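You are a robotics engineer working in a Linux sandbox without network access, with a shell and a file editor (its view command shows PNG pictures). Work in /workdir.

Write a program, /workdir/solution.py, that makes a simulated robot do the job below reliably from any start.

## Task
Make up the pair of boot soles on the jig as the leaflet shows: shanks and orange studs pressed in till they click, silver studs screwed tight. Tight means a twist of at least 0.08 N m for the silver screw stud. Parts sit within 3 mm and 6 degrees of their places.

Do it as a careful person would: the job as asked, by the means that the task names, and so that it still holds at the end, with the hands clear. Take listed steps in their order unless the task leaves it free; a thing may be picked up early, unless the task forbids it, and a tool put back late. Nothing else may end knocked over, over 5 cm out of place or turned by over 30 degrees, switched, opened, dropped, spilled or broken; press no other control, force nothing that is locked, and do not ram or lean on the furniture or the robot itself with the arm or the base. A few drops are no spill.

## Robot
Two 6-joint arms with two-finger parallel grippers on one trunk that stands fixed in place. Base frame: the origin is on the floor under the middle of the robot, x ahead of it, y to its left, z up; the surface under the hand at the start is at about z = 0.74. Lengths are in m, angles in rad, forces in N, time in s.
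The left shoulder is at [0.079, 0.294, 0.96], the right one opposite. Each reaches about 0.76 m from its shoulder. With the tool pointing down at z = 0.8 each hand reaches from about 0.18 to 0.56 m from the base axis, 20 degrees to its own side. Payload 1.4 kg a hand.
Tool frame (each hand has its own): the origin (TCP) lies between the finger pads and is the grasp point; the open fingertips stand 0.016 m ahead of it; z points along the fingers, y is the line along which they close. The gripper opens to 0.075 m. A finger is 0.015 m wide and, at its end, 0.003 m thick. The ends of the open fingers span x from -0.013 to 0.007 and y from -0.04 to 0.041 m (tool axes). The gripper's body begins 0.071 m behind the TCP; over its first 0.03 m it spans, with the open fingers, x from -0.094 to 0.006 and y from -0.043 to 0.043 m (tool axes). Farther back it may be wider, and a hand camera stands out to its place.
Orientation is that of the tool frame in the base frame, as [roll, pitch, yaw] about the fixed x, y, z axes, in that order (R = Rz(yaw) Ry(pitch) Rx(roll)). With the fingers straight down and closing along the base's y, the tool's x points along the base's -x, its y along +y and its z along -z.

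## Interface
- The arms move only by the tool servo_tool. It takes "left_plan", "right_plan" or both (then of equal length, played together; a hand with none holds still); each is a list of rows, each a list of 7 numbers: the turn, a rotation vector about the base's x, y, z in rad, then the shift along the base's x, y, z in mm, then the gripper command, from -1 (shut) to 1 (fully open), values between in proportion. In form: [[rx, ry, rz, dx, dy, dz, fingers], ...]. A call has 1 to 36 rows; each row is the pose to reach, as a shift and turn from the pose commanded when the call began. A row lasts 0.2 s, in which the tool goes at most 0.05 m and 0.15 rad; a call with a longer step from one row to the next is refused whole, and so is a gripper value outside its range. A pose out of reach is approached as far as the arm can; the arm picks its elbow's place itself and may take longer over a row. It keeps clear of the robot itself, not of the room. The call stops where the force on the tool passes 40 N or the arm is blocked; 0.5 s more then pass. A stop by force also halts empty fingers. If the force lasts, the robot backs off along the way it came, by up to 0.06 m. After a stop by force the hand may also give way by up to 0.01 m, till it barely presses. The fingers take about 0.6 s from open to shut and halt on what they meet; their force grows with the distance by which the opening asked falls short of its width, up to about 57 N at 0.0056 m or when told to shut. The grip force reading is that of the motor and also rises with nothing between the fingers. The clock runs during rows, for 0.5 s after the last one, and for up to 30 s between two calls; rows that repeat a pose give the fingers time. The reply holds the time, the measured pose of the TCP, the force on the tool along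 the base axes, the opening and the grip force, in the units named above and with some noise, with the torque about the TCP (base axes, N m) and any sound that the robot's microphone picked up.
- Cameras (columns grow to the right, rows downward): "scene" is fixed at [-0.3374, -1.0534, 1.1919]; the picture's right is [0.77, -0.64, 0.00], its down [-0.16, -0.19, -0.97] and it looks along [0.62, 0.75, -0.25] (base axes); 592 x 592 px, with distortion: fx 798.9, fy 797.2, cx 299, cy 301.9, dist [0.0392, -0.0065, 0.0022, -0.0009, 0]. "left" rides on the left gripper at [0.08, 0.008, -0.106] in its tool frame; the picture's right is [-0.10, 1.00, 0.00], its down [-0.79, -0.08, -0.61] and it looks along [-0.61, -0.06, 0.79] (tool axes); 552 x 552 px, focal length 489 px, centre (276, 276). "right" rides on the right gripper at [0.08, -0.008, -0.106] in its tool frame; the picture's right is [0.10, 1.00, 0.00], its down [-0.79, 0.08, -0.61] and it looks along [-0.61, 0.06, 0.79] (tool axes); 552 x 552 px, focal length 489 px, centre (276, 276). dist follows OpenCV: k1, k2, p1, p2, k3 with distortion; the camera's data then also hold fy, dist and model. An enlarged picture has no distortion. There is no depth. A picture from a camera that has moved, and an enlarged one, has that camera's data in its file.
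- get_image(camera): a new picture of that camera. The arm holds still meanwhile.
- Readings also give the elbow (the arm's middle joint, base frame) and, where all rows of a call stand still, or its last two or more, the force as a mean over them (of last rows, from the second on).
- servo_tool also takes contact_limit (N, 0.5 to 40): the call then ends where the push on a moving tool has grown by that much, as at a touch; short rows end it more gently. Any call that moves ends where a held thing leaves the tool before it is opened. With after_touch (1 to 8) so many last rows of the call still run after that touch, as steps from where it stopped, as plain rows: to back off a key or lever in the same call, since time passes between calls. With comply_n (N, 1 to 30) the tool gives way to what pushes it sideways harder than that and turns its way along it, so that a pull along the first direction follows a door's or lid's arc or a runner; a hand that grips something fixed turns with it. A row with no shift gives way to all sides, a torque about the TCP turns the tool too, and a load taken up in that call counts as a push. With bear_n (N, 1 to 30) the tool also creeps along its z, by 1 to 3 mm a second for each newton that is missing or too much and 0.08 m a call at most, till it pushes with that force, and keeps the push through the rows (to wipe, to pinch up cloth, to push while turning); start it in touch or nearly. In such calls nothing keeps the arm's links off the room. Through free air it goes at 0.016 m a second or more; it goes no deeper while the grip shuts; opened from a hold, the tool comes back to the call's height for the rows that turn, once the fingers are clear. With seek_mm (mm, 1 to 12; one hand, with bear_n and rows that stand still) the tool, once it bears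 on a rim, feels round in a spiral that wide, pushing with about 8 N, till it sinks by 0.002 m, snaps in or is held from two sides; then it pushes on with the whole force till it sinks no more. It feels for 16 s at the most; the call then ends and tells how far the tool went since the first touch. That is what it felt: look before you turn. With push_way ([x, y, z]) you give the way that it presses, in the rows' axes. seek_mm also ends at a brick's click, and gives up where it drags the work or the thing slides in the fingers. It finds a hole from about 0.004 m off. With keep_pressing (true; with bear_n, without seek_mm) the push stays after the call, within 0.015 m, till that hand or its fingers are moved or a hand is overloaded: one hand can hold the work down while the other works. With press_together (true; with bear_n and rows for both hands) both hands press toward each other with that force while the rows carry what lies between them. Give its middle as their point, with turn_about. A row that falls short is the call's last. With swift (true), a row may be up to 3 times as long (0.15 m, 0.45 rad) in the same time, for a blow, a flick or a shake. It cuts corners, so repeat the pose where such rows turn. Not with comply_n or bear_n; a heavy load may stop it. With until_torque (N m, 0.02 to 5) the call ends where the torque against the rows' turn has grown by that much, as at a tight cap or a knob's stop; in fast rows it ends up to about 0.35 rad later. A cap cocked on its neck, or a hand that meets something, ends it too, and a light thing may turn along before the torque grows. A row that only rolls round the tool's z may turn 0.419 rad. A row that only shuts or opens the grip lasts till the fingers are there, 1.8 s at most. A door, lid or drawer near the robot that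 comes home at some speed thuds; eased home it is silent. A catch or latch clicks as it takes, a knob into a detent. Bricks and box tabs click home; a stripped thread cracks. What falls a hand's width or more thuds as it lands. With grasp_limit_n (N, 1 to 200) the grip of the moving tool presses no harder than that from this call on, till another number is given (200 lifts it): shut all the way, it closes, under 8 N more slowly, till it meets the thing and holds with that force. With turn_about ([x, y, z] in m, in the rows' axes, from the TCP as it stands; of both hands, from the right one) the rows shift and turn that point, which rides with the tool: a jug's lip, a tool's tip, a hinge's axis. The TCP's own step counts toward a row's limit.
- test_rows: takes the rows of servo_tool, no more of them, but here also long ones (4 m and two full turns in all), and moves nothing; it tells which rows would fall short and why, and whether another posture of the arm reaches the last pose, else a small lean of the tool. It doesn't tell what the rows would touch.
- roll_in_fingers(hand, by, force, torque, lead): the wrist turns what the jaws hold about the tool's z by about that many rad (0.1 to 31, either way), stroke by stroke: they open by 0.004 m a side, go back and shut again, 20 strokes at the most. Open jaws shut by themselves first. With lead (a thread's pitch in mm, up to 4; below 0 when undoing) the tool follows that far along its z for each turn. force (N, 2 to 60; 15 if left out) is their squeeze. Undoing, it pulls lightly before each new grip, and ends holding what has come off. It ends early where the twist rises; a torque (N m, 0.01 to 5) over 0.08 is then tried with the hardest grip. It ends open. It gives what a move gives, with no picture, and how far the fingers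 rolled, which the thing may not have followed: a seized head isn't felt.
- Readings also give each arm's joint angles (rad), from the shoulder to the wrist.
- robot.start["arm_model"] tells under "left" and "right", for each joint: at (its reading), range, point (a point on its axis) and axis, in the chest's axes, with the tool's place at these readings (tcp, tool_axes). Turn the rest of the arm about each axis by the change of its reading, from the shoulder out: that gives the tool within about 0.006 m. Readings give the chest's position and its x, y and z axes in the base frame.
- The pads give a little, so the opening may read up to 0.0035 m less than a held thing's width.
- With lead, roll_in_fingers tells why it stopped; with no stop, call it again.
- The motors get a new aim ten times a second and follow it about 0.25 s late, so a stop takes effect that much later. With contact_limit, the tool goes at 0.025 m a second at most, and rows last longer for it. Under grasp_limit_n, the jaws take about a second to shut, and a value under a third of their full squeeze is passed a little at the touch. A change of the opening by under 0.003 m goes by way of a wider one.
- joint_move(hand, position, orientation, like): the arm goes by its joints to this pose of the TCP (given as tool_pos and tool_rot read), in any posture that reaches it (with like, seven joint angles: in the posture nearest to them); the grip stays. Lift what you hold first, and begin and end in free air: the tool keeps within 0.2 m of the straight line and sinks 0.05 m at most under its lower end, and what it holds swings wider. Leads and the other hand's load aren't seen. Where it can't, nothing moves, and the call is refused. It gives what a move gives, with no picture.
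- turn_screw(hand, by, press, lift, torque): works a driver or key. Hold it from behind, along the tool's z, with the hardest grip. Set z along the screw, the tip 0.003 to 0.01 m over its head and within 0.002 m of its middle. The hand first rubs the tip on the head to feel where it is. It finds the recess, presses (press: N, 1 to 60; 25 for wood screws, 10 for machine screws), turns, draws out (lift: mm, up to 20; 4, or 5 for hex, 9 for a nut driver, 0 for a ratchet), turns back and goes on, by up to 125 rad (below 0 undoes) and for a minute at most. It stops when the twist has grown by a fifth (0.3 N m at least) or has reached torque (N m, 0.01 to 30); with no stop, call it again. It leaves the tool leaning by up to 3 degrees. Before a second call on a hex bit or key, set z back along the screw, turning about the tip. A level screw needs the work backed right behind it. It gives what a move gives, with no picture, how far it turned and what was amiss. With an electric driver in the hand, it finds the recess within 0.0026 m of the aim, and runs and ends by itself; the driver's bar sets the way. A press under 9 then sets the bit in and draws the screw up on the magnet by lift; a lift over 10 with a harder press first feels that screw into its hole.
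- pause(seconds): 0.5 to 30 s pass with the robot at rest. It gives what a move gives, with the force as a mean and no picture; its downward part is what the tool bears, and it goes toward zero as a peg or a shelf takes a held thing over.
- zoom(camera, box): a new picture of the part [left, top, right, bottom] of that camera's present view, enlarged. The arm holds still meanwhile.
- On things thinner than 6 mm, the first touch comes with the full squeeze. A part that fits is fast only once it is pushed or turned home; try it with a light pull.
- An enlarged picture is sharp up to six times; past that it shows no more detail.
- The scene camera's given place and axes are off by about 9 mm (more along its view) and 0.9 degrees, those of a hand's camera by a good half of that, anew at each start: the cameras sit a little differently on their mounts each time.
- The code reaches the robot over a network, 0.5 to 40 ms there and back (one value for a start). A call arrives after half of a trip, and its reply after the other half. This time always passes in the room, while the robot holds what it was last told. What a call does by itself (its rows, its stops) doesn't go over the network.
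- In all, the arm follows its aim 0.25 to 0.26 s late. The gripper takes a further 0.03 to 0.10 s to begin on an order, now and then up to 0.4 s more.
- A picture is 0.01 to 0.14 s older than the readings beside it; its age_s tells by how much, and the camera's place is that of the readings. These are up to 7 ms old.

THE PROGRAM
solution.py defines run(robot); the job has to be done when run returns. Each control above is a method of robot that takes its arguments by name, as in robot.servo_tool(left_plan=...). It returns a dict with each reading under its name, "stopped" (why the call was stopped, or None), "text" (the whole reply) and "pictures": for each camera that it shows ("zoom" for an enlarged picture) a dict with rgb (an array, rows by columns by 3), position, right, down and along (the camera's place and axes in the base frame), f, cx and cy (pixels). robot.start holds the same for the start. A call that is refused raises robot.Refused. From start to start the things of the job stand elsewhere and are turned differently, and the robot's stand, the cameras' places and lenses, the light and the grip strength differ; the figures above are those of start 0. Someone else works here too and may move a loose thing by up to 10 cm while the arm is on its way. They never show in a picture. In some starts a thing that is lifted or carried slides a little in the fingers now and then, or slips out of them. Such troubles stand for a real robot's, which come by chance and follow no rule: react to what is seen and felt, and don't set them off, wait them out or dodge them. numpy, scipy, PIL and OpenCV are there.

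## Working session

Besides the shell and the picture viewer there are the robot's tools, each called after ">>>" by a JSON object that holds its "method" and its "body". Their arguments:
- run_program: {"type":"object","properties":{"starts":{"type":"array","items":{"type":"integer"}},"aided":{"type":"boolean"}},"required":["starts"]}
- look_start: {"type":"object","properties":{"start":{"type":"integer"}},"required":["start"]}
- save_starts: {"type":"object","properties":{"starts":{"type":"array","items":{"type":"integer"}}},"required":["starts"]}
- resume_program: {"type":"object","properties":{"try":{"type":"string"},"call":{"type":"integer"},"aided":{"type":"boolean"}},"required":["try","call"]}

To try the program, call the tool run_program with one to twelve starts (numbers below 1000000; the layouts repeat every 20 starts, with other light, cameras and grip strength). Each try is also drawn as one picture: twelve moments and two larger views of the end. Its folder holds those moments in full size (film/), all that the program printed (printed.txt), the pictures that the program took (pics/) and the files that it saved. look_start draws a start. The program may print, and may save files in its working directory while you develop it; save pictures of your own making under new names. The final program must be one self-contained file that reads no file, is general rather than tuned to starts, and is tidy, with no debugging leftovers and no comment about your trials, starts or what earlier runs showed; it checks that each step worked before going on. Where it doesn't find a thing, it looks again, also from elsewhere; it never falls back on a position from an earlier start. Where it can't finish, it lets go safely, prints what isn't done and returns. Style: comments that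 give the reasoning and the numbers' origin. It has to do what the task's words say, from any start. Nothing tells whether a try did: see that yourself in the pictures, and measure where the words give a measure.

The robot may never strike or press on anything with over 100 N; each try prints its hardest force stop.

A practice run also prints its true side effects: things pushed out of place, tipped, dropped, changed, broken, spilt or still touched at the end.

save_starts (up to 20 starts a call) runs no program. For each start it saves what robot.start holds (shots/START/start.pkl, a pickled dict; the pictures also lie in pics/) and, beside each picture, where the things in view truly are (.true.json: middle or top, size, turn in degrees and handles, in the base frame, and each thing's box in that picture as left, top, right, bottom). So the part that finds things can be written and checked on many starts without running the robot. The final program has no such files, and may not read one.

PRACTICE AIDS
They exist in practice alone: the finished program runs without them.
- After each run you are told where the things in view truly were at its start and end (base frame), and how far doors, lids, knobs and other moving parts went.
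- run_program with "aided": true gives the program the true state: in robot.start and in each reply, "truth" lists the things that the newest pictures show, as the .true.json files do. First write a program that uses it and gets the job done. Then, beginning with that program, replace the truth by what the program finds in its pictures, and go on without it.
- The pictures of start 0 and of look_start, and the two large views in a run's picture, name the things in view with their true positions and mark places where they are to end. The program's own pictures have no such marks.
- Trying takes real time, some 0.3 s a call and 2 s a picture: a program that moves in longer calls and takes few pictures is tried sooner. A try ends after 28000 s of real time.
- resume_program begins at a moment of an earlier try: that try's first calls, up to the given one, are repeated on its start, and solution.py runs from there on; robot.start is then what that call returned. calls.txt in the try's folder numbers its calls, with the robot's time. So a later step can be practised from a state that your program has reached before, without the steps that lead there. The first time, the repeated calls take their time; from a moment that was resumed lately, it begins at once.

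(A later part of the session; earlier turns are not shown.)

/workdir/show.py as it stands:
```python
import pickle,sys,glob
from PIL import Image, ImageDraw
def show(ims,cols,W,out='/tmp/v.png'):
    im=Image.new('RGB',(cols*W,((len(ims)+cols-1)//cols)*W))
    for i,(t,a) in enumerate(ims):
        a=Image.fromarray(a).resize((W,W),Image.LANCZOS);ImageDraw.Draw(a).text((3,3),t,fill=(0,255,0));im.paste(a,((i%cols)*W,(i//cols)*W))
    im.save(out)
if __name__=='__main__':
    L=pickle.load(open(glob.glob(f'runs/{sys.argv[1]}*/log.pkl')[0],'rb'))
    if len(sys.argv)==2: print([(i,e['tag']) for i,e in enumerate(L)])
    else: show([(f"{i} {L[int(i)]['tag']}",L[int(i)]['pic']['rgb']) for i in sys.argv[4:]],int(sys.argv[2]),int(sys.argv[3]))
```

View /tmp/v.png

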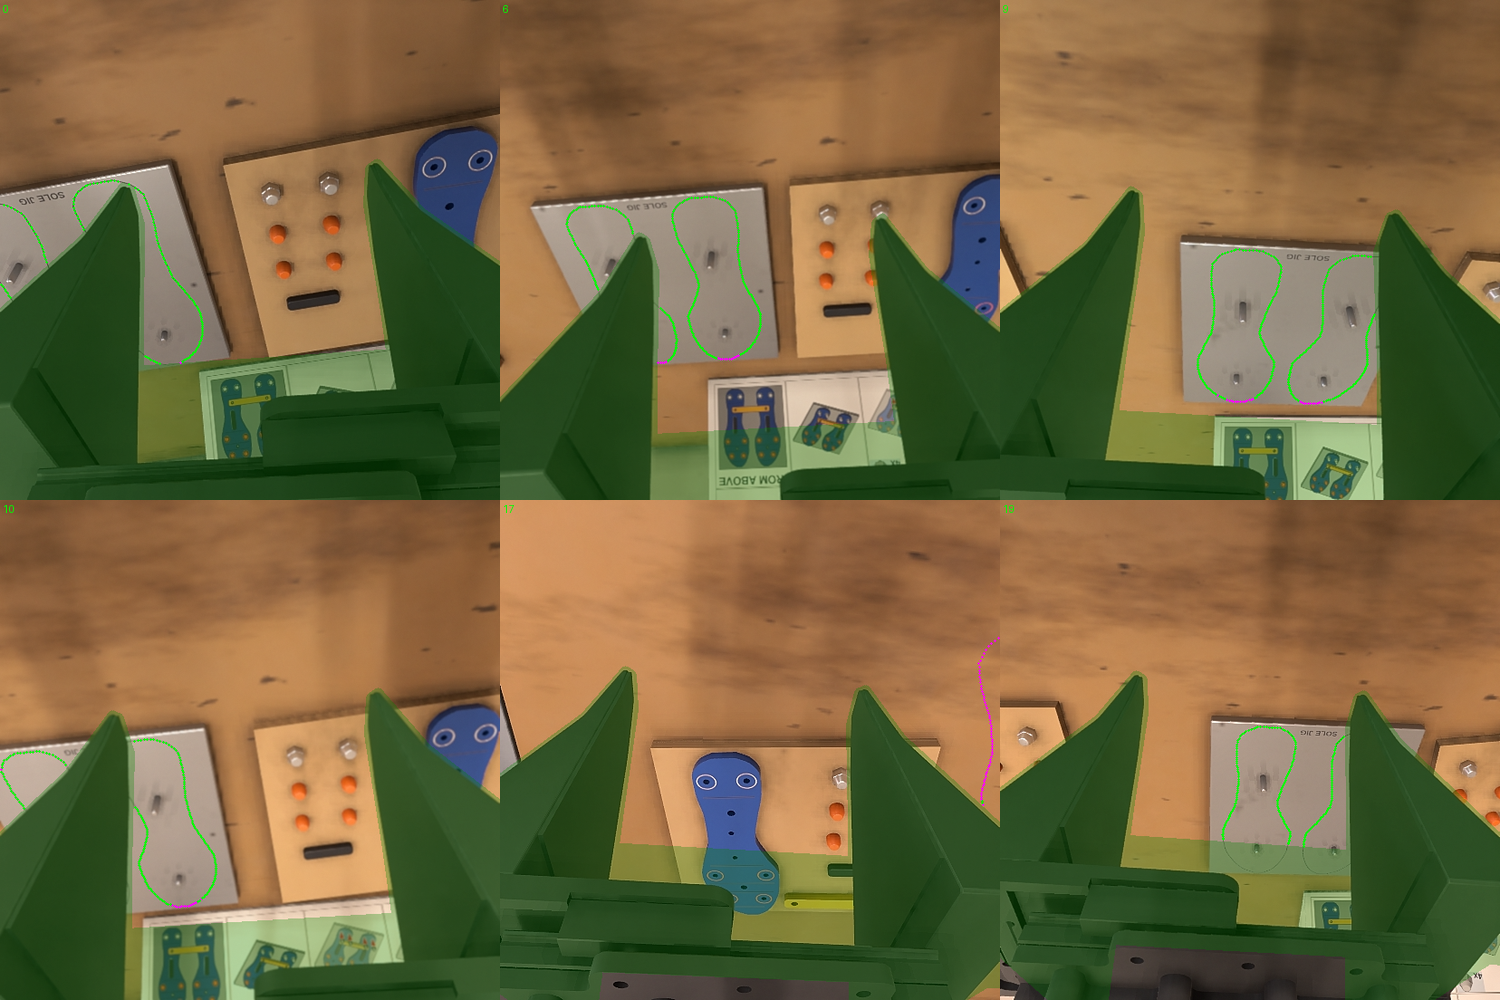

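```bash
cd /workdir; ls; ls src dev runs; cat src/a_geom.py; cat src/b_parts.py
```

```text
dev
mont.py
pics
runs
shots
show.py
solution.py
src
start0
dev:
base0.py
e1.py
e2.py
e3.py
e4.py
finger.pkl
finger2.pkl
jviews.pkl
kin.py
lib.py
outline.npy
solepts.npy
t1.py
t10.py
t11.py
t2.py
t3.py
t4.py
t5.py
t6.py
t7.py
t8.py
t8b.py
t9.py
views.pkl
views2.pkl
vis0.py

runs:
002_start0
003_start8
004_start8
005_start8
006_start8
007_start0
008_start0
009_start0
009_start3

src:
a_geom.py
b_parts.py
c_vision.py
import cv2
import numpy as np
from scipy.optimize import least_squares
from scipy.spatial.transform import Rotation

MM = 1e-3
DEG = np.pi / 180
UP = np.array([0.0, 0.0, 1.0])
inv = np.linalg.inv
norm = np.linalg.norm


class Trouble(Exception):
    """A step that did not work; the message says what was seen or felt."""


# ---------------------------------------------------------------- geometry

def rot(v):
    """Rotation matrix of a rotation vector."""
    a = norm(v)
    if a < 1e-12:
        return np.eye(3)
    x, y, z = np.asarray(v) / a
    k = np.array([[0, -z, y], [z, 0, -x], [-y, x, 0]])
    return np.eye(3) + np.sin(a) * k + (1 - np.cos(a)) * k @ k


def rotvec(R):
    return Rotation.from_matrix(R).as_rotvec()


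def pose(p=(0, 0, 0), R=None):
    T = np.eye(4)
    T[:3, 3] = p
    if R is not None:
        T[:3, :3] = R
    return T


def flat(x, y, z, yaw=0.0):
    """Pose of a thing that lies level."""
    return pose([x, y, z], rot(UP * yaw))


def at(T, P):
    return np.asarray(P) @ T[:3, :3].T + T[:3, 3]


def raised(T, dz):
    return pose(UP * dz) @ T


def about(point, turn):
    """The motion that turns by a rotation vector about a point."""
    R = rot(turn)
    return pose(point - R @ point, R)


def yaw_of(T):
    return np.arctan2(T[1, 0], T[0, 0])


def lean_of(T):
    return np.arccos(np.clip(T[2, 2], -1, 1))


def wrap(a, period=2 * np.pi):
    return (a + period / 2) % period - period / 2


def circle(r, z=0.0, n=32, centre=(0, 0)):
    """Points round a level circle, anticlockwise from above."""
    a = np.arange(n) * 2 * np.pi / n
    return np.c_[centre[0] + r * np.cos(a), centre[1] + r * np.sin(a), np.full(n, z)]


def along(corners, step, closed=True):
    """Evenly spread points on a polyline, with the line's direction at each."""
    ends = np.roll(corners, -1, 0) if closed else corners[1:]
    d = ends - corners[:len(ends)]
    length = norm(d, axis=1)
    run = np.r_[0, np.cumsum(length)]
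    s = np.arange(step / 2, run[-1], step)
    i = np.searchsorted(run, s) - 1
    return corners[i] + d[i] * ((s - run[i]) / length[i])[:, None], d[i] / length[i, None]


def hand_pose(point, heading, tilt, roll=0.0, held=(0, 0, 0)):
    """Tool pose that brings the tool point `held` to `point`.

    The fingers point down and lean by `tilt` toward `heading`, and close level, across the
    heading. `roll` leans them to the left of the heading."""
    R = rot(UP * heading) @ rot([roll, 0, 0]) @ rot([0, -tilt, 0]) @ np.diag([-1.0, 1, -1])
    return pose(point - R @ np.asarray(held, float), R)


# ---------------------------------------------------------------- the parts
# Sizes were measured in enlarged pictures. A sole's frame has its origin on the top face, at
# the hole for the heel pin, and x toward the toe. The right sole is given; the left mirrors it.

TABLE_Z = 0.7395
BOARD_Z = TABLE_Z + 13 * MM
JIG_Z = TABLE_Z + 12 * MM
SOLE_THICK = 9 * MM
SOLE_X = [-71, -65, -59, -52.5, -46, -27, -18, -1, 9, 27, 36, 46, 56, 66, 76, 85, 95, 104, 114,
          130, 139, 151, 161, 169, 176, 183]
SOLE_INNER = [11.7, 23.1, 28.2, 31.5, 32, 32, 31, 27.4, 25.5, 22.2, 21.2, 21.5, 24.6, 29, 33.3,
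              38.4, 43, 44, 43.8, 43.1, 42, 38.8, 35.2, 30.8, 25.3, 15.4]
SOLE_OUTER = [-11.7, -23.1, -28.2, -31.5, -32, -32, -31, -28.4, -28, -28.4, -28.8, -29.7, -32.4,
              -35.7, -38.5, -41.4, -43.5, -43.9, -43.1, -40.3, -37.7, -32, -25.9, -19.4, -11.6, 1.6]
PIN_HOLES = [(0, 0), (125, 2)]
SHANK_HOLES = [(30, -3), (70, -3)]
ORANGE_HOLES = [(148, 24), (148, -17), (102, 29), (102, -29)]
SILVER_HOLES = [(-43, 19), (-43, -19)]
RING_RADIUS = 9 * MM
HEEL_PIN, TOE_PIN = 24 * MM, 12 * MM        # heights over the jig
PIN_Y = 54 * MM                             # the heel pins stand this far to each side of the jig's middle
SIDES = {"left": 1, "right": -1}


def on_sole(side, xy):
    """Points of the right sole, in mm, in the frame of this side's sole."""
    xy = np.array(xy, float)
    return np.concatenate([xy * [MM, -SIDES[side] * MM], np.zeros(xy.shape[:-1] + (1,))], -1)


def sole_outline(side):
    """Anticlockwise from above."""
    xy = np.r_[np.c_[SOLE_X, SOLE_OUTER], np.c_[SOLE_X, SOLE_INNER][::-1]]
    return on_sole(side, xy if side == "right" else xy[::-1])


def sole_seat(side):
    """A seated sole in the jig's frame, whose origin is on its top, between the heel pins."""
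    return pose([0, SIDES[side] * PIN_Y, SOLE_THICK])


def lathe(profile):
    return np.vstack([circle(r * MM, z * MM) for r, z in profile])


def slab(length, width, height, radius):
    """Corners of a block with rounded upright edges: long along x, its underside at z = 0."""
    arc = circle(radius * MM, n=16) @ rot(UP * np.pi / 16).T
    ring = arc + np.sign(arc) * [length / 2 - radius, width / 2 - radius, 0] * MM
    return np.vstack([ring, ring + UP * height * MM])


# Convex bodies, each with its origin in the middle of the face that it rests on.
ORANGE_STUD = lathe([(7.5, 0), (7.2, 6), (4.2, 13)])
SILVER_STUD = np.vstack([circle(8.66 * MM, 0, 6), circle(8.66 * MM, 8 * MM, 6), circle(4.2 * MM, 16 * MM)])
SHANK = slab(56, 14, 9, 4)
BAR = slab(132, 18, 10, 3)
PEG_LENGTH = 7 * MM

# A finger's outline as its camera sees it, in tool axes with y counted from the pad: the outer
# edge from root to tip, the tip, and the pad's slanted back edge.
FINGER = np.array([[8.0, 19.2, -40], [7.7, 7.5, -10.9], [7.5, 2.6, 17.2], [6.6, 0, 16],
                   [-6.9, 0.2, 16], [-53, 2.3, -40]]) * MM
FULL_OPENING = 0.075
```

```bash
cd /workdir; cat src/c_vision.py; cat dev/lib.py; cat dev/kin.py; cat dev/base0.py
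```

```text
# ---------------------------------------------------------------- pictures

class View:
    """One picture, the camera's pose as the arm believes it, and what hides the scene in it."""

    def __init__(self, picture, camera):
        self.rgb = np.asarray(picture["rgb"])
        self.f = picture["f"]
        self.centre = np.array([picture["cx"], picture["cy"]], float)
        self.camera = camera
        self.hidden = np.zeros(self.rgb.shape[:2], np.uint8)
        self.channels = {}

    def channel(self, name):
        """Ratios of colours, as logarithms: they change little with the light."""
        if name not in self.channels:
            r, g, b = np.log(self.rgb.astype(np.float32) + 12).transpose(2, 0, 1)
            self.channels[name] = np.ascontiguousarray({
                "blue": b - r, "orange": r - g, "yellow": g - b, "red": r, "deep": b,
                "dark": -np.maximum(r, b), "ink": -(r + g + b) / 3}[name])
        return self.channels[name]

    def project(self, T, P):
        Q = at(inv(self.camera) @ T, P)
        return Q[..., :2] / np.maximum(Q[..., 2:], 5 * MM) * self.f + self.centre

    def sample(self, image, uv, outside=np.nan):
        m = (uv - 0.5).astype(np.float32).reshape(len(uv), -1, 2)
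        return cv2.remap(image, m, None, cv2.INTER_LINEAR, borderValue=outside).reshape(uv.shape[:-1])

    def sees(self, uv):
        return self.sample(self.hidden, uv, 255) == 0

    def hide(self, T, P, convex=True, margin=3):
        """Marks the pixels that a body covers."""
        uv = np.round(self.project(T, P)).astype(np.int32)
        uv = cv2.convexHull(uv) if convex else uv
        cv2.fillPoly(self.hidden, [uv], 255)
        cv2.polylines(self.hidden, [uv], True, 255, 2 * margin + 1)

    def ground(self, uv, z):
        """Where a pixel's ray meets the level z."""
        ray = self.camera[:3, :3] @ np.r_[(np.asarray(uv) - self.centre) / self.f, 1]
        return self.camera[:3, 3] + ray * (z - self.camera[2, 3]) / min(ray[2], -1e-3)

    def plan(self, image, z, area, cell):
        """An image laid out on the level z as seen from above; nan where it is not seen."""
        x, y = np.meshgrid(np.arange(*area[0], cell), np.arange(*area[1], cell))
        uv = self.project(np.eye(4), np.stack([x, y, np.full(x.shape, z)], -1))
        return np.where(self.sees(uv), self.sample(image, uv), np.nan)


class Marks:
    """Points on a thing's contours, with the contour's direction D at each.

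    Kind "edge": the channel is higher on the left of D, seen from the camera; kind "line": it is
    higher on a stripe `width` wide. Less contrast than `least` does not count."""

    def __init__(self, P, D, channel, kind, least, width=0.0):
        self.P, self.D, self.channel, self.kind, self.least, self.width = P, D, channel, kind, least, width

    def placed(self, T):
        return Marks(at(T, self.P), self.D @ T[:3, :3].T, self.channel, self.kind, self.least, self.width)

    def lay(self, view, T):
        """The points in sight, their pixels, and the contour's outward normals there."""
        uv = view.project(T, self.P)
        t = view.project(T, self.P + self.D * 0.1 * MM) - uv
        n = np.c_[-t[:, 1], t[:, 0]] / np.maximum(norm(t, axis=1), 1e-9)[:, None]
        ok = view.sees(uv) if len(uv) else np.zeros(0, bool)
        return self.P[ok], uv[ok], n[ok]

    def contrast(self, view, uv, n, blur):
        """How well the picture shows this kind of contour at these pixels."""
        key = (self.channel, blur)
        if key not in view.channels:
            view.channels[key] = cv2.GaussianBlur(view.channel(self.channel), (0, 0), blur)
        image = view.channels[key]
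        gap = 1.5 * blur if self.kind == "edge" else 2.5 * blur + self.width * view.f / 0.4
        inner, outer = view.sample(image, uv - gap * n), view.sample(image, uv + gap * n)
        c = inner - outer if self.kind == "edge" else view.sample(image, uv) - (inner + outer) / 2 - abs(inner - outer) / 4
        return np.nan_to_num(c) / self.least * view.sees(uv)

    def trace(self, view, uv, n, reach):
        """Along each normal, the offset in pixels of the best contour, and whether there is one."""
        s = np.arange(-reach - 0.5, reach + 0.6, 0.5)
        c = self.contrast(view, uv[:, None] + n[:, None] * s[:, None], n[:, None], 0.8)
        peak = (c[:, 1:-1] >= c[:, :-2]) & (c[:, 1:-1] > c[:, 2:])
        i = 1 + np.argmax(peak * c[:, 1:-1] * (1 - 0.5 * (s[1:-1] / reach) ** 2), 1)
        rows = np.arange(len(c))
        a, b, d = c[rows, i - 1], c[rows, i], c[rows, i + 1]
        offset = s[i] + 0.25 * (a - d) / np.minimum(a - 2 * b + d, -1e-6)
        return offset, (b > 1) & peak[rows, i - 1]


class Fit:
    """A thing's pose from its contours in a view, held near a guess.

    `marks(view, T)` lists the contours; `slack` is how far the guess may be off, as three shifts
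    along and three turns about the thing's own axes through `pivot`. Afterwards T is the pose,
    share the part of the contour in sight that was met, and doubt the spread that remains."""

    def __init__(self, view, marks, guess, slack, pivot=(0, 0, 0), search=14):
        self.view, self.marks, self.guess = view, marks, guess
        self.slack, self.pivot = np.asarray(slack, float), np.asarray(pivot, float)
        self.x = np.zeros(6)
        self.share, self.count, self.doubt = 0.0, 0, self.slack
        if search > 4:
            self.slide(search)
        for reach in [r for r in (16, 11, 7) if r < search * 0.6] + [5, 3.5, 2.5, 2]:
            self.refine(reach)
        self.T = self.moved(self.x)

    def moved(self, x):
        return self.guess @ pose(x[:3]) @ about(self.pivot, x[3:])

    def laid(self):
        T = self.moved(self.x)
        found = [(m, *m.lay(self.view, T)) for m in self.marks(self.view, T)]
        return [f for f in found if len(f[1])]

    def slide(self, search):
        """Slides the whole pattern over the picture first, so that no contour takes its neighbour's place."""
        laid = self.laid()
        if not laid:
            return
        step = max(1.0, search / 12)
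        g = np.arange(-12, 13) * step
        shifts = np.stack(np.meshgrid(g, g), -1).reshape(-1, 2)
        score = sum(np.clip(m.contrast(self.view, uv[:, None] + shifts, n[:, None], step), 0, 2).sum(0)
                    for m, _, uv, n in laid)
        best = shifts[np.argmax(score * (1 - 0.15 * (norm(shifts, axis=1) / search) ** 2))]
        P, uv, n = (np.vstack([f[k] for f in laid]) for k in (1, 2, 3))
        self.solve(P, uv + best, n, 3 * step)

    def refine(self, reach):
        laid = self.laid()
        if not laid:
            return
        traced = [m.trace(self.view, uv, n, reach) for m, _, uv, n in laid]
        P, uv, n = (np.vstack([f[k] for f in laid]) for k in (1, 2, 3))
        offset, ok = (np.concatenate([t[k] for t in traced]) for k in (0, 1))
        miss = self.solve(P[ok], (uv + n * offset[:, None])[ok], n[ok], reach / 3.5)
        self.count = int((abs(miss) < 1.2).sum())
        self.share = self.count / len(P)

    def solve(self, P, uv, n, scale):
        """Gauss-Newton steps in which a point counts the less the farther it is off."""
        def misses(x):
            return ((self.view.project(self.moved(x), P) - uv) * n).sum(1)
        for _ in range(5):
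            r = misses(self.x)
            J = np.stack([(misses(self.x + d) - r) / 1e-6 for d in np.eye(6) * 1e-6], 1)
            w = 1 / (1 + (r / scale) ** 2) / (2 * scale) ** 2
            H = J.T @ (J * w[:, None]) + np.diag(self.slack ** -2.0)
            self.x = self.x - np.linalg.solve(H, J.T @ (w * r) + self.x / self.slack ** 2)
        self.doubt = np.sqrt(np.diag(inv(H)))
        return misses(self.x)


def slack(shift, lift, lean, turn):
    """Room for a fit: level and upright shifts in mm, lean and turn in degrees."""
    return [shift * MM, shift * MM, lift * MM, lean * DEG, lean * DEG, turn * DEG]


def rim(view, T, body, channel, least, step=3.0):
    """Marks on the silhouette of a convex body, `step` pixels apart."""
    uv = view.project(T, body).astype(np.float32)
    order = cv2.convexHull(uv, clockwise=True, returnPoints=False)[:, 0]
    run = np.r_[0, np.cumsum(norm(np.roll(uv[order], -1, 0) - uv[order], axis=1))]
    s = np.arange(step / 2, run[-1], max(step, run[-1] / 250))
    i = np.searchsorted(run, s) - 1
    a, d = body[order[i]], body[np.roll(order, -1)[i]] - body[order[i]]
    return Marks(a + d * ((s - run[i]) / np.diff(run)[i])[:, None], d / norm(d, axis=1)[:, None],
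                 channel, "edge", least)


def rounds(centres, radius, step):
    parts = [along(circle(radius, c[2], 96, c), step) for c in centres]
    return np.vstack([p[0] for p in parts]), np.vstack([p[1] for p in parts])


def sole_marks(side):
    """The painted rings, the holes' mouths and the top face's edge."""
    studs = on_sole(side, ORANGE_HOLES + SILVER_HOLES)
    rings = Marks(*rounds(studs, RING_RADIUS, 1.5 * MM), "red", "line", 0.1, 1 * MM)
    mouths = [rounds(on_sole(side, PIN_HOLES), 3.9 * MM, 1.5 * MM), rounds(studs, 3.1 * MM, 1.5 * MM),
              rounds(on_sole(side, SHANK_HOLES), 2.8 * MM, 1.5 * MM)]
    holes = Marks(np.vstack([m[0] for m in mouths]), -np.vstack([m[1] for m in mouths]), "deep", "edge", 0.2)
    P, D = along(sole_outline(side), 3 * MM)

    def marks(view, T):
        # Where the side wall shows, the edge is a step to darker blue; elsewhere to another colour.
        wall = (np.cross(D, UP) * (at(inv(T), view.camera[:3, 3]) - P)).sum(1) > 0
        return [rings, holes, Marks(P[wall], D[wall], "deep", "edge", 0.12),
                Marks(P[~wall], D[~wall], "blue", "edge", 0.25)]
    return marks


def print_marks(side):
    """The outline of a sole, printed on the jig."""
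    return Marks(*along(sole_outline(side), 3 * MM), "ink", "line", 0.025, 0.5 * MM).placed(
        pose([0, SIDES[side] * PIN_Y, 0]))


def finger_points(opening, sign):
    return (FINGER + [0, opening / 2, 0]) * [1, sign, 1]


def finger_marks(opening):
    parts = []
    for sign in (1, -1):
        F = finger_points(opening, sign)
        for a, b, n in zip(F, F[1:], (14, 14, 4, 8, 16)):
            t = np.linspace(0.3, 0.6, n) if n == 4 else np.linspace(0.1, 0.85, n)
            parts.append((a + t[:, None] * (b - a), np.tile(sign * (b - a) / norm(b - a), (n, 1))))
    return Marks(np.vstack([p[0] for p in parts]), np.vstack([p[1] for p in parts]), "dark", "edge", 0.15)


def hide_gripper(view, T, opening, margin=3):
    for sign in (1, -1):
        F = finger_points(opening, sign)
        root = np.array([[8 * MM, sign * (opening / 2 + 30 * MM), -66 * MM], [8 * MM, sign * opening / 2, -66 * MM],
                         [-75 * MM, sign * (opening / 2 + 2 * MM), -66 * MM]])
        pad = F[3] - UP * 27 * MM
        view.hide(T, np.vstack([F[1:5], pad, F[4] + (F[5] - F[4]) * 0.48]), margin=margin)
        view.hide(T, np.vstack([F[:2], pad, F[4] + (F[5] - F[4]) * 0.48, root]), margin=margin)
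    view.hide(T, np.array([[x, y, z] for x, z in ((6, -54), (20, -85)) for y in (-90, 90)]) * MM)


def best_places(plan, area, cell, template, yaws):
    """Matches a drawn pattern to a plan at each yaw; gives (score, x, y, yaw), the best first.

    `template(draw)` paints the pattern through draw(points), which gives their cells."""
    found = []
    for yaw in yaws:
        R, size = rot(UP * yaw), int(0.2 / cell)
        image = np.zeros((2 * size + 1,) * 2, np.float32)
        template(image, lambda P: np.round((P @ R.T)[:, :2] / cell + size).astype(np.int32))
        _, score, _, (i, j) = cv2.minMaxLoc(cv2.filter2D(np.nan_to_num(plan).astype(np.float32), -1, image,
                                                         borderType=cv2.BORDER_CONSTANT))
        found.append((score / image.clip(0).sum(), area[0][0] + i * cell, area[1][0] + j * cell, yaw))
    return sorted(found, reverse=True)


def find_shape(view, mask, outline, z, area, yaws):
    """Where a level outline best covers a colour mask and leaves its surroundings free."""
    cell = 2 * MM

    def template(image, draw):
        cv2.polylines(image, [draw(outline)], True, -0.7, 9)
        cv2.fillPoly(image, [draw(outline)], 1)
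    plan = view.plan(mask.astype(np.float32) * 2 - 1, z, area, cell)
    score, x, y, yaw = best_places(plan, area, cell, template, yaws)[0]
    return score, flat(x, y, z, yaw)


def find_jig(view, area):
    """Looks for the two printed outlines on a grey ground; the jig faces the robot, give or take."""
    cell = 2 * MM
    ink = cv2.morphologyEx(view.channel("ink"), cv2.MORPH_TOPHAT, np.ones((5, 5)))
    grey = cv2.erode((abs(view.channel("blue") + 0.1) < 0.35).astype(np.uint8), np.ones((7, 7)))
    plan = view.plan(cv2.GaussianBlur(np.clip(ink - 0.03, 0, 0.12) * grey, (0, 0), 3), JIG_Z, area, cell)

    def template(image, draw):
        cv2.polylines(image, [draw(at(sole_seat(s), sole_outline(s))) for s in SIDES], True, 1, 2)
    return [flat(x, y, JIG_Z, yaw) for _, x, y, yaw in
            best_places(plan, area, cell, template, np.arange(-30, 31, 2) * DEG)[:3]]


import glob,pickle,sys,json
sys.path.append('/workdir')
for _f in sorted(glob.glob('/workdir/src/[a-y]_*.py')): exec(compile(open(_f).read(),_f,'exec'))
from show import show
np.set_printoptions(precision=3,suppress=True,linewidth=200)
def log(n): return pickle.load(open(glob.glob(f'/workdir/runs/{n}*/log.pkl')[0],'rb'))
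def shot(s): return pickle.load(open(f'/workdir/shots/{s}/start.pkl','rb'))
def camT(p):
    u,_,vt=np.linalg.svd(np.array([p['right'],p['down'],p['along']]).T);return pose(p['position'],u@vt)
def rd(r,h): return pose(r[h+'_tool_pos'],Rotation.from_euler('xyz',r[h+'_tool_rot']).as_matrix())
def overlay(fit,A=None):
    v=fit.view
    if A is None: A=v.rgb.copy();A[v.hidden>0]=A[v.hidden>0]*0.7+np.array([0,40,0])
    for m,P,uv,n in fit.laid():
        off,ok=m.trace(v,uv,n,2)
        for u,o,k in zip(uv,off,ok): cv2.circle(A,(int(u[0]),int(u[1])),0,(0,255,0) if k and abs(o)<1.2 else (255,0,255),2)
    return A
import numpy as np
from scipy.spatial.transform import Rotation as Ro
def rotv(v): return Ro.from_rotvec(v).as_matrix()
def vrot(R): return Ro.from_matrix(R).as_rotvec()
def pose(R,p):
    T=np.eye(4);T[:3,:3]=R;T[:3,3]=p;return T
class Kin:
    def __init__(s,m,chest=(0,0,0.96)):
        k=[0,1,3,4,5,6]
        s.at=np.array(m['at'])[k]; s.rng=np.array(m['range'])[k]
        s.pt=np.array(m['point'])[k]+chest; ax=np.array(m['axis'])[k]; s.ax=ax/np.linalg.norm(ax,axis=1)[:,None]
        u,_,vt=np.linalg.svd(np.array(m['tool_axes']).T)
        s.T0=pose(u@vt,np.array(m['tcp'])+chest)
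    def fk(s,q,jac=False):
        T=np.eye(4);A=[];P=[]
        for a,p,d in zip(s.ax,s.pt,q-s.at):
            A.append(T[:3,:3]@a);P.append(T[:3,:3]@p+T[:3,3])
            R=rotv(a*d);T=T@pose(R,p-R@p)
        T=T@s.T0
        if not jac: return T
        A=np.array(A);P=np.array(P)
        return T,np.vstack([np.cross(A,T[:3,3]-P).T,A.T])
    def ik(s,T,q=None):
        q=s.at.copy() if q is None else q.copy()
        for i in range(100):
            C,J=s.fk(q,True)
            e=np.r_[T[:3,3]-C[:3,3],0.3*vrot(T[:3,:3]@C[:3,:3].T)];J[3:]*=0.3
            if np.abs(e).max()<1e-5: break
            d=J.T@np.linalg.solve(J@J.T+1e-4*np.eye(6),e)
            q=np.clip(q+d*min(1,0.3/np.abs(d).max()),s.rng[:,0],s.rng[:,1])
        return q,np.linalg.norm(e)
def tool(p,head,tilt,roll=0):
    R=rotv([0,0,np.radians(head)])@rotv([np.radians(roll),0,0])@rotv([0,-np.radians(tilt),0])@np.diag([-1.,1,-1])
    return pose(R,p)
import pickle, time
np.set_printoptions(precision=4,suppress=True,linewidth=200)
LOG=[]
def rd(r,h): return pose(Ro.from_euler('xyz',r[h+'_tool_rot']).as_matrix(),r[h+'_tool_pos'])
class Arm:
    def __init__(s,robot,h):
        s.robot=robot;s.h=h;s.r=robot.start;s.cmd=rd(s.r,h);s.g=1;s.kin=Kin(robot.start['arm_model'][h])
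    @property
    def T(s): return rd(s.r,s.h)
    def go(s,T,g=None,speed=0.03,hold=0,**kw):
        if g is not None: s.g=g
        w=vrot(T[:3,:3]@s.cmd[:3,:3].T);d=T[:3,3]-s.cmd[:3,3]
        n=int(max(1,np.ceil(max(np.linalg.norm(d)/speed,np.linalg.norm(w)/0.13))))
        rows=[[*(w*i/n),*(d*1000*i/n),s.g] for i in range(1,n+1)]
        rows+=[rows[-1]]*hold
        s.r=s.robot.servo_tool(**{s.h+'_plan':[[float(x) for x in r] for r in rows]},**kw)
        s.cmd=T.copy()
        if s.r['stopped']: print('STOP',s.r['stopped'])
        return s.r
    def err(s,T): return np.r_[(s.T[:3,3]-T[:3,3])*1000,np.degrees(vrot(s.T[:3,:3]@T[:3,:3].T))]
    def pic(s,tag,box=None):
        r=s.robot.get_image(camera=s.h) if box is None else s.robot.zoom(camera=s.h,box=box)
        p=r['pictures'][s.h if box is None else 'zoom']
        LOG.append(dict(tag=tag,h=s.h,pic=p,r={k:v for k,v in s.r.items() if k not in('pictures','text')},extra={k:v for k,v in r.items() if k!='pictures'},cmd=s.cmd.copy()))
        return p
def save(): pickle.dump(LOG,open('log.pkl','wb'))
```

View /workdir/start0/pics/000_scene.png

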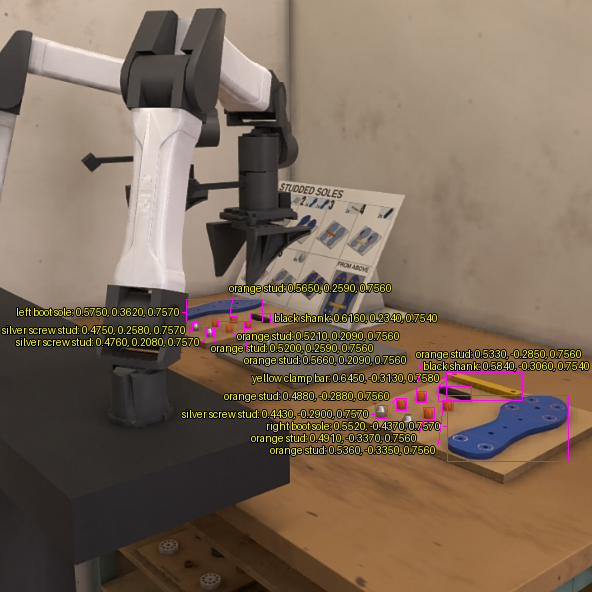

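```bash
cd /workdir; cat solution.py | tail -60; cat show.py; cat mont.py; ls shots/0 shots/0/pics; cat shots/0/pics/000_scene.true.json; python3 -c "
import pickle
s=pickle.load(open('shots/0/start.pkl','rb'))
print(s.keys()); print(s['text']); print(s['arm_model'])
for k,p in s['pictures'].items(): print(k,{a:b for a,b in p.items() if a!='rgb'})
"
```

```text
        for a,p,d in zip(s.ax,s.pt,q-s.at):
            A.append(T[:3,:3]@a);P.append(T[:3,:3]@p+T[:3,3])
            R=rotv(a*d);T=T@pose(R,p-R@p)
        T=T@s.T0
        if not jac: return T
        A=np.array(A);P=np.array(P)
        return T,np.vstack([np.cross(A,T[:3,3]-P).T,A.T])
    def ik(s,T,q=None):
        q=s.at.copy() if q is None else q.copy()
        for i in range(100):
            C,J=s.fk(q,True)
            e=np.r_[T[:3,3]-C[:3,3],0.3*vrot(T[:3,:3]@C[:3,:3].T)];J[3:]*=0.3
            if np.abs(e).max()<1e-5: break
            d=J.T@np.linalg.solve(J@J.T+1e-4*np.eye(6),e)
            q=np.clip(q+d*min(1,0.3/np.abs(d).max()),s.rng[:,0],s.rng[:,1])
        return q,np.linalg.norm(e)
def tool(p,head,tilt,roll=0):
    R=rotv([0,0,np.radians(head)])@rotv([np.radians(roll),0,0])@rotv([0,-np.radians(tilt),0])@np.diag([-1.,1,-1])
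    return pose(R,p)
import pickle, time
np.set_printoptions(precision=4,suppress=True,linewidth=200)
LOG=[]
def rd(r,h): return pose(Ro.from_euler('xyz',r[h+'_tool_rot']).as_matrix(),r[h+'_tool_pos'])
class Arm:
    def __init__(s,robot,h):
        s.robot=robot;s.h=h;s.r=robot.start;s.cmd=rd(s.r,h);s.g=1;s.kin=Kin(robot.start['arm_model'][h])
    @property
    def T(s): return rd(s.r,s.h)
    def go(s,T,g=None,speed=0.03,hold=0,**kw):
        if g is not None: s.g=g
        w=vrot(T[:3,:3]@s.cmd[:3,:3].T);d=T[:3,3]-s.cmd[:3,3]
        n=int(max(1,np.ceil(max(np.linalg.norm(d)/speed,np.linalg.norm(w)/0.13))))
        rows=[[*(w*i/n),*(d*1000*i/n),s.g] for i in range(1,n+1)]
        rows+=[rows[-1]]*hold
        s.r=s.robot.servo_tool(**{s.h+'_plan':[[float(x) for x in r] for r in rows]},**kw)
        s.cmd=T.copy()
        if s.r['stopped']: print('STOP',s.r['stopped'])
        return s.r
    def err(s,T): return np.r_[(s.T[:3,3]-T[:3,3])*1000,np.degrees(vrot(s.T[:3,:3]@T[:3,:3].T))]
    def pic(s,tag,box=None):
        r=s.robot.get_image(camera=s.h) if box is None else s.robot.zoom(camera=s.h,box=box)
        p=r['pictures'][s.h if box is None else 'zoom']
        LOG.append(dict(tag=tag,h=s.h,pic=p,r={k:v for k,v in s.r.items() if k not in('pictures','text')},extra={k:v for k,v in r.items() if k!='pictures'},cmd=s.cmd.copy()))
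        return p
def save(): pickle.dump(LOG,open('log.pkl','wb'))
def run(robot):
    rng=np.random.default_rng(0)
    A={h:Arm(robot,h) for h in('left','right')}
    A['left'].go(tool([0.33,0.33,0.98],0,0))
    D=[]
    for h,sg in(('right',-1),('left',1)):
        a=A[h]
        for T in(tool([0.64,sg*0.04,0.83],-sg*25,44),tool([0.5,sg*0.3,0.83],0,15),tool([0.55,sg*0.06,0.83],0,28)):
            q0,_=a.kin.ik(T);a.go(T,hold=2);q=q0.copy()
            for k in range(30):
                q=q0+0.6*(q-q0)+rng.normal(size=6)*rng.choice([0.003,0.008,0.015])*[0.5,0.7,1,1,1,1]
                a.go(a.kin.fk(q),hold=2,speed=0.004 if k%2 else 0.03)
                D.append((h,k,q.copy(),a.kin.ik(a.T,q)[0],np.array(a.r[h+'_joint angles'])[[0,1,3,4,5,6]],a.r[h+'_ft_force'],a.r[h+'_ft_torque'],a.r['time_s']))
        a.go(tool([0.33,sg*0.33,0.98],0,0))
    pickle.dump(D,open('d.pkl','wb'))
import pickle,sys,glob
from PIL import Image, ImageDraw
def show(ims,cols,W,out='/tmp/v.png'):
    im=Image.new('RGB',(cols*W,((len(ims)+cols-1)//cols)*W))
    for i,(t,a) in enumerate(ims):
        a=Image.fromarray(a).resize((W,W),Image.LANCZOS);ImageDraw.Draw(a).text((3,3),t,fill=(0,255,0));im.paste(a,((i%cols)*W,(i//cols)*W))
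    im.save(out)
if __name__=='__main__':
    L=pickle.load(open(glob.glob(f'runs/{sys.argv[1]}*/log.pkl')[0],'rb'))
    if len(sys.argv)==2: print([(i,e['tag']) for i,e in enumerate(L)])
    else: show([(f"{i} {L[int(i)]['tag']}",L[int(i)]['pic']['rgb']) for i in sys.argv[4:]],int(sys.argv[2]),int(sys.argv[3]))
import sys
from PIL import Image, ImageDraw
def mont(files,out,cols=3,W=552):
    rows=(len(files)+cols-1)//cols
    im=Image.new('RGB',(cols*W,rows*W))
    for i,f in enumerate(files):
        a=Image.open(f).convert('RGB').resize((W,W),Image.LANCZOS)
        ImageDraw.Draw(a).text((3,3),f.split('/')[-1][:-4],fill=(0,255,0))
        im.paste(a,((i%cols)*W,(i//cols)*W))
    im.save(out)
if __name__=='__main__':
    mont(sys.argv[3:],'/tmp/v.png',int(sys.argv[1]),int(sys.argv[2]))
shots/0:
pics
start.pkl

shots/0/pics:
000_left.json
000_left.png
000_left.true.json
000_right.json
000_right.png
000_right.true.json
000_scene.json
000_scene.png
000_scene.true.json
{"time_s": 0.0, "things": [{"name": "left boot sole", "centre": [0.575, 0.362, 0.757], "size": [0.088, 0.254, 0.009], "yaw": -92.0, "tilt": 0, "foot_top_z": [0.753, 0.762], "box": [186, 299, 262, 321]}, {"name": "right boot sole", "centre": [0.552, -0.437, 0.757], "size": [0.088, 0.254, 0.009], "yaw": -84.0, "tilt": 0, "foot_top_z": [0.753, 0.762], "box": [447, 395, 568, 461]}, {"name": "yellow clamp bar", "centre": [0.645, -0.313, 0.758], "size": [0.132, 0.018, 0.01], "yaw": -86.0, "tilt": 0, "foot_top_z": [0.753, 0.763], "box": [446, 372, 522, 400]}, {"name": "black shank", "centre": [0.616, 0.234, 0.754], "size": [0.014, 0.056, 0.016], "yaw": 0.0, "tilt": 0, "foot_top_z": [0.746, 0.762], "box": [250, 313, 270, 323]}, {"name": "orange stud", "centre": [0.521, 0.209, 0.756], "size": [0.015, 0.015, 0.02], "yaw":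 -90.0, "tilt": 0, "foot_top_z": [0.746, 0.766], "box": [225, 325, 233, 333]}, {"name": "orange stud", "centre": [0.52, 0.259, 0.756], "size": [0.015, 0.015, 0.02], "yaw": -90.0, "tilt": 0, "foot_top_z": [0.746, 0.766], "box": [211, 319, 218, 327]}, {"name": "orange stud", "centre": [0.566, 0.209, 0.756], "size": [0.015, 0.015, 0.02], "yaw": -90.0, "tilt": 0, "foot_top_z": [0.746, 0.766], "box": [244, 321, 251, 328]}, {"name": "orange stud", "centre": [0.565, 0.259, 0.756], "size": [0.015, 0.015, 0.02], "yaw": -90.0, "tilt": 0, "foot_top_z": [0.746, 0.766], "box": [229, 316, 237, 323]}, {"name": "silver screw stud", "centre": [0.476, 0.208, 0.757], "size": [0.015, 0.017, 0.023], "yaw": -90.0, "tilt": 0, "foot_top_z": [0.746, 0.769], "box": [206, 327, 214, 337]}, {"name": "silver screw stud", "centre": [0.475, 0.258, 0.757], "size": [0.015, 0.017, 0.023], "yaw": -90.0, "tilt": 0, "foot_top_z": [0.746, 0.769], "box": [192, 322, 199, 331]}, {"name": "black shank", "centre": [0.584, -0.306, 0.754], "size": [0.014, 0.056, 0.016], "yaw": 4.0, "tilt": 0, "foot_top_z": [0.746, 0.762], "box": [438, 386, 471, 401]}, {"name": "orange stud", "centre": [0.488, -0.288, 0.756], "size": [0.015, 0.015, 0.02], "yaw": -86.0, "tilt": 0, "foot_top_z": [0.746, 0.766], "box": [396, 398, 406, 410]}, {"name": "orange stud", "centre": [0.491, -0.337, 0.756], "size": [0.015, 0.015, 0.02], "yaw": -86.0, "tilt": 0, "foot_top_z": [0.746, 0.766], "box": [423, 407, 434, 420]}, {"name": "orange stud", "centre": [0.533, -0.285, 0.756], "size": [0.015, 0.015, 0.02], "yaw": -86.0, "tilt": 0, "foot_top_z": [0.746, 0.766], "box": [416, 391, 426, 402]}, {"name": "orange stud", "centre": [0.536, -0.335, 0.756], "size": [0.015, 0.015, 0.02], "yaw": -86.0, "tilt": 0, "foot_top_z": [0.746, 0.766], "box": [442, 400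, 453, 411]}, {"name": "silver screw stud", "centre": [0.443, -0.29, 0.757], "size": [0.015, 0.017, 0.023], "yaw": -86.0, "tilt": 0, "foot_top_z": [0.746, 0.769], "box": [375, 405, 387, 418]}]}dict_keys(['stopped', 'text', 'time_s', 'left_tool_pos', 'left_tool_rot', 'left_ft_force', 'left_ft_torque', 'left_grip_width', 'left_gripper_force', 'left_joint angles', 'left_elbow', 'right_tool_pos', 'right_tool_rot', 'right_ft_force', 'right_ft_torque', 'right_grip_width', 'right_gripper_force', 'right_joint angles', 'right_elbow', 'chest position', 'chest axes', 'pictures', 'arm_model'])
time_s: 0.0
left_tool_pos: [0.3438, 0.1968, 0.9772]
left_tool_rot: [-3.14, 0.005, -3.14]
left_ft_force: [-0.3, 1.1, -0.1]
left_ft_torque: [0.0, 0.01, 0.0]
left_grip_width: 0.0749
left_gripper_force: 0.2
left_joint angles: [0.305, 0.269, 0.0, 1.531, 1.337, 1.571, 0.305]
left_elbow: [0.1453, 0.2726, 1.2142]
right_tool_pos: [0.3138, -0.1138, 0.9574]
right_tool_rot: [3.131, 0.002, -3.14]
right_ft_force: [0.8, 0.0, -0.2]
right_ft_torque: [-0.01, -0.01, -0.02]
right_grip_width: 0.0749
right_gripper_force: 0.0
right_joint angles: [0.557, 0.3, 0.0, 1.569, 1.265, 1.564, 0.555]
right_elbow: [0.144, -0.247, 1.2122]
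chest position: [-0.0, 0.0, 0.96]
chest axes: [[1.0, -0.0004, 0.0], [0.0004, 1.0, 0.0], [0.0, 0.0, 1.0]]
{'left': {'at': [0.30473, 0.26826, 0.0, 1.53013, 1.33762, 1.57132, 0.30613], 'range': [[-2.58309, 3.01942], [-1.53589, 2.05949], [0.0, 0.0], [0.03491, 3.05433], [-1.53589, 1.53589], [0.03491, 3.10669], [-2.05949, 2.05949]], 'point': [[0.06, 0.3, -0.0409], [0.0791, 0.294, 0.0], [0.0791, 0.294, 0.0], [0.1458, 0.273, 0.2546], [0.3864, 0.1973, 0.2578], [0.4245, 0.1853, 0.184], [0.387, 0.1971, 0.1485]], 'axis': [[0.0, 0.0, -1.0], [0.3001, 0.9539, 0.0], [0.0, 0.0, 0.0], [0.3001, 0.9539, 0.0], [0.3001, 0.9539, 0.0], [0.9539, -0.3001, 0.0056], [-0.0056, 0.0011, 1.0]], 'slides': [False, False, False, False, False, False, False], 'tcp': [0.3437, 0.1969, 0.0172], 'tool_axes': [[-1.0, -0.0013, -0.0056], [-0.0013, 1.0, -0.0011], [0.0056, -0.0011, -1.0]]}, 'right': {'at': [0.55641, 0.30002, 0.0, 1.56888, 1.26589, 1.56364, 0.55414], 'range': [[-2.58309, 3.01942], [-1.53589, 2.05949], [0.0, 0.0], [0.03491, 3.05433], [-1.53589, 1.53589], [0.03491, 3.10669], [-2.05949, 2.05949]], 'point': [[0.06, -0.3, -0.0409], [0.077, -0.2894, 0.0], [0.077, -0.2894, 0.0], [0.1432, -0.2482, 0.2522], [0.3571, -0.1152, 0.2376], [0.3911, -0.0941, 0.1639], [0.3576, -0.1146, 0.1283]], 'axis': [[0.0, 0.0, 1.0], [-0.5281, 0.8492, 0.0], [0.0, 0.0, 0.0], [-0.5281, 0.8492, 0.0], [-0.5281, 0.8492, 0.0], [-0.8492, -0.5281, -0.0069], [0.0021, 0.0097, -1.0]], 'slides': [False, False, False, False, False, False, False], 'tcp': [0.3139, -0.1135, -0.0027], 'tool_axes': [[-1.0, -0.0022, -0.0022], [-0.0022, 1.0, 0.0097], [0.0021, 0.0097, -1.0]]}}
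scene {'position': array([-0.3374, -1.0534,  1.1919]), 'right': array([ 0.772 , -0.6357,  0.    ]), 'down': array([-0.1592, -0.1933, -0.9681]), 'along': array([ 0.6154,  0.7474, -0.2505]), 'f': 798.9, 'cx': 299.0, 'cy': 301.9, 'fy': 797.2, 'dist': array([ 0.0392, -0.0065,  0.0022, -0.0009,  0.    ]), 'model': 'radial', 'age_s': 0.102}
right {'position': array([ 0.2337, -0.1223,  1.0622]), 'right': array([-0.0988,  0.995 ,  0.0096]), 'down': array([0.7858, 0.0722, 0.6142]), 'along': array([ 0.6106,  0.0682, -0.789 ]), 'f': 489.3, 'cx': 276.0, 'cy': 276.0, 'age_s': 0.041}
left {'position': array([0.2634, 0.2042, 1.0835]), 'right': array([ 9.680e-02,  9.953e-01, -5.000e-04]), 'down': array([ 0.784 , -0.0759,  0.6162]), 'along': array([ 0.6132, -0.06  , -0.7876]), 'f': 489.3, 'cx': 276.0, 'cy': 276.0, 'age_s': 0.021}
```

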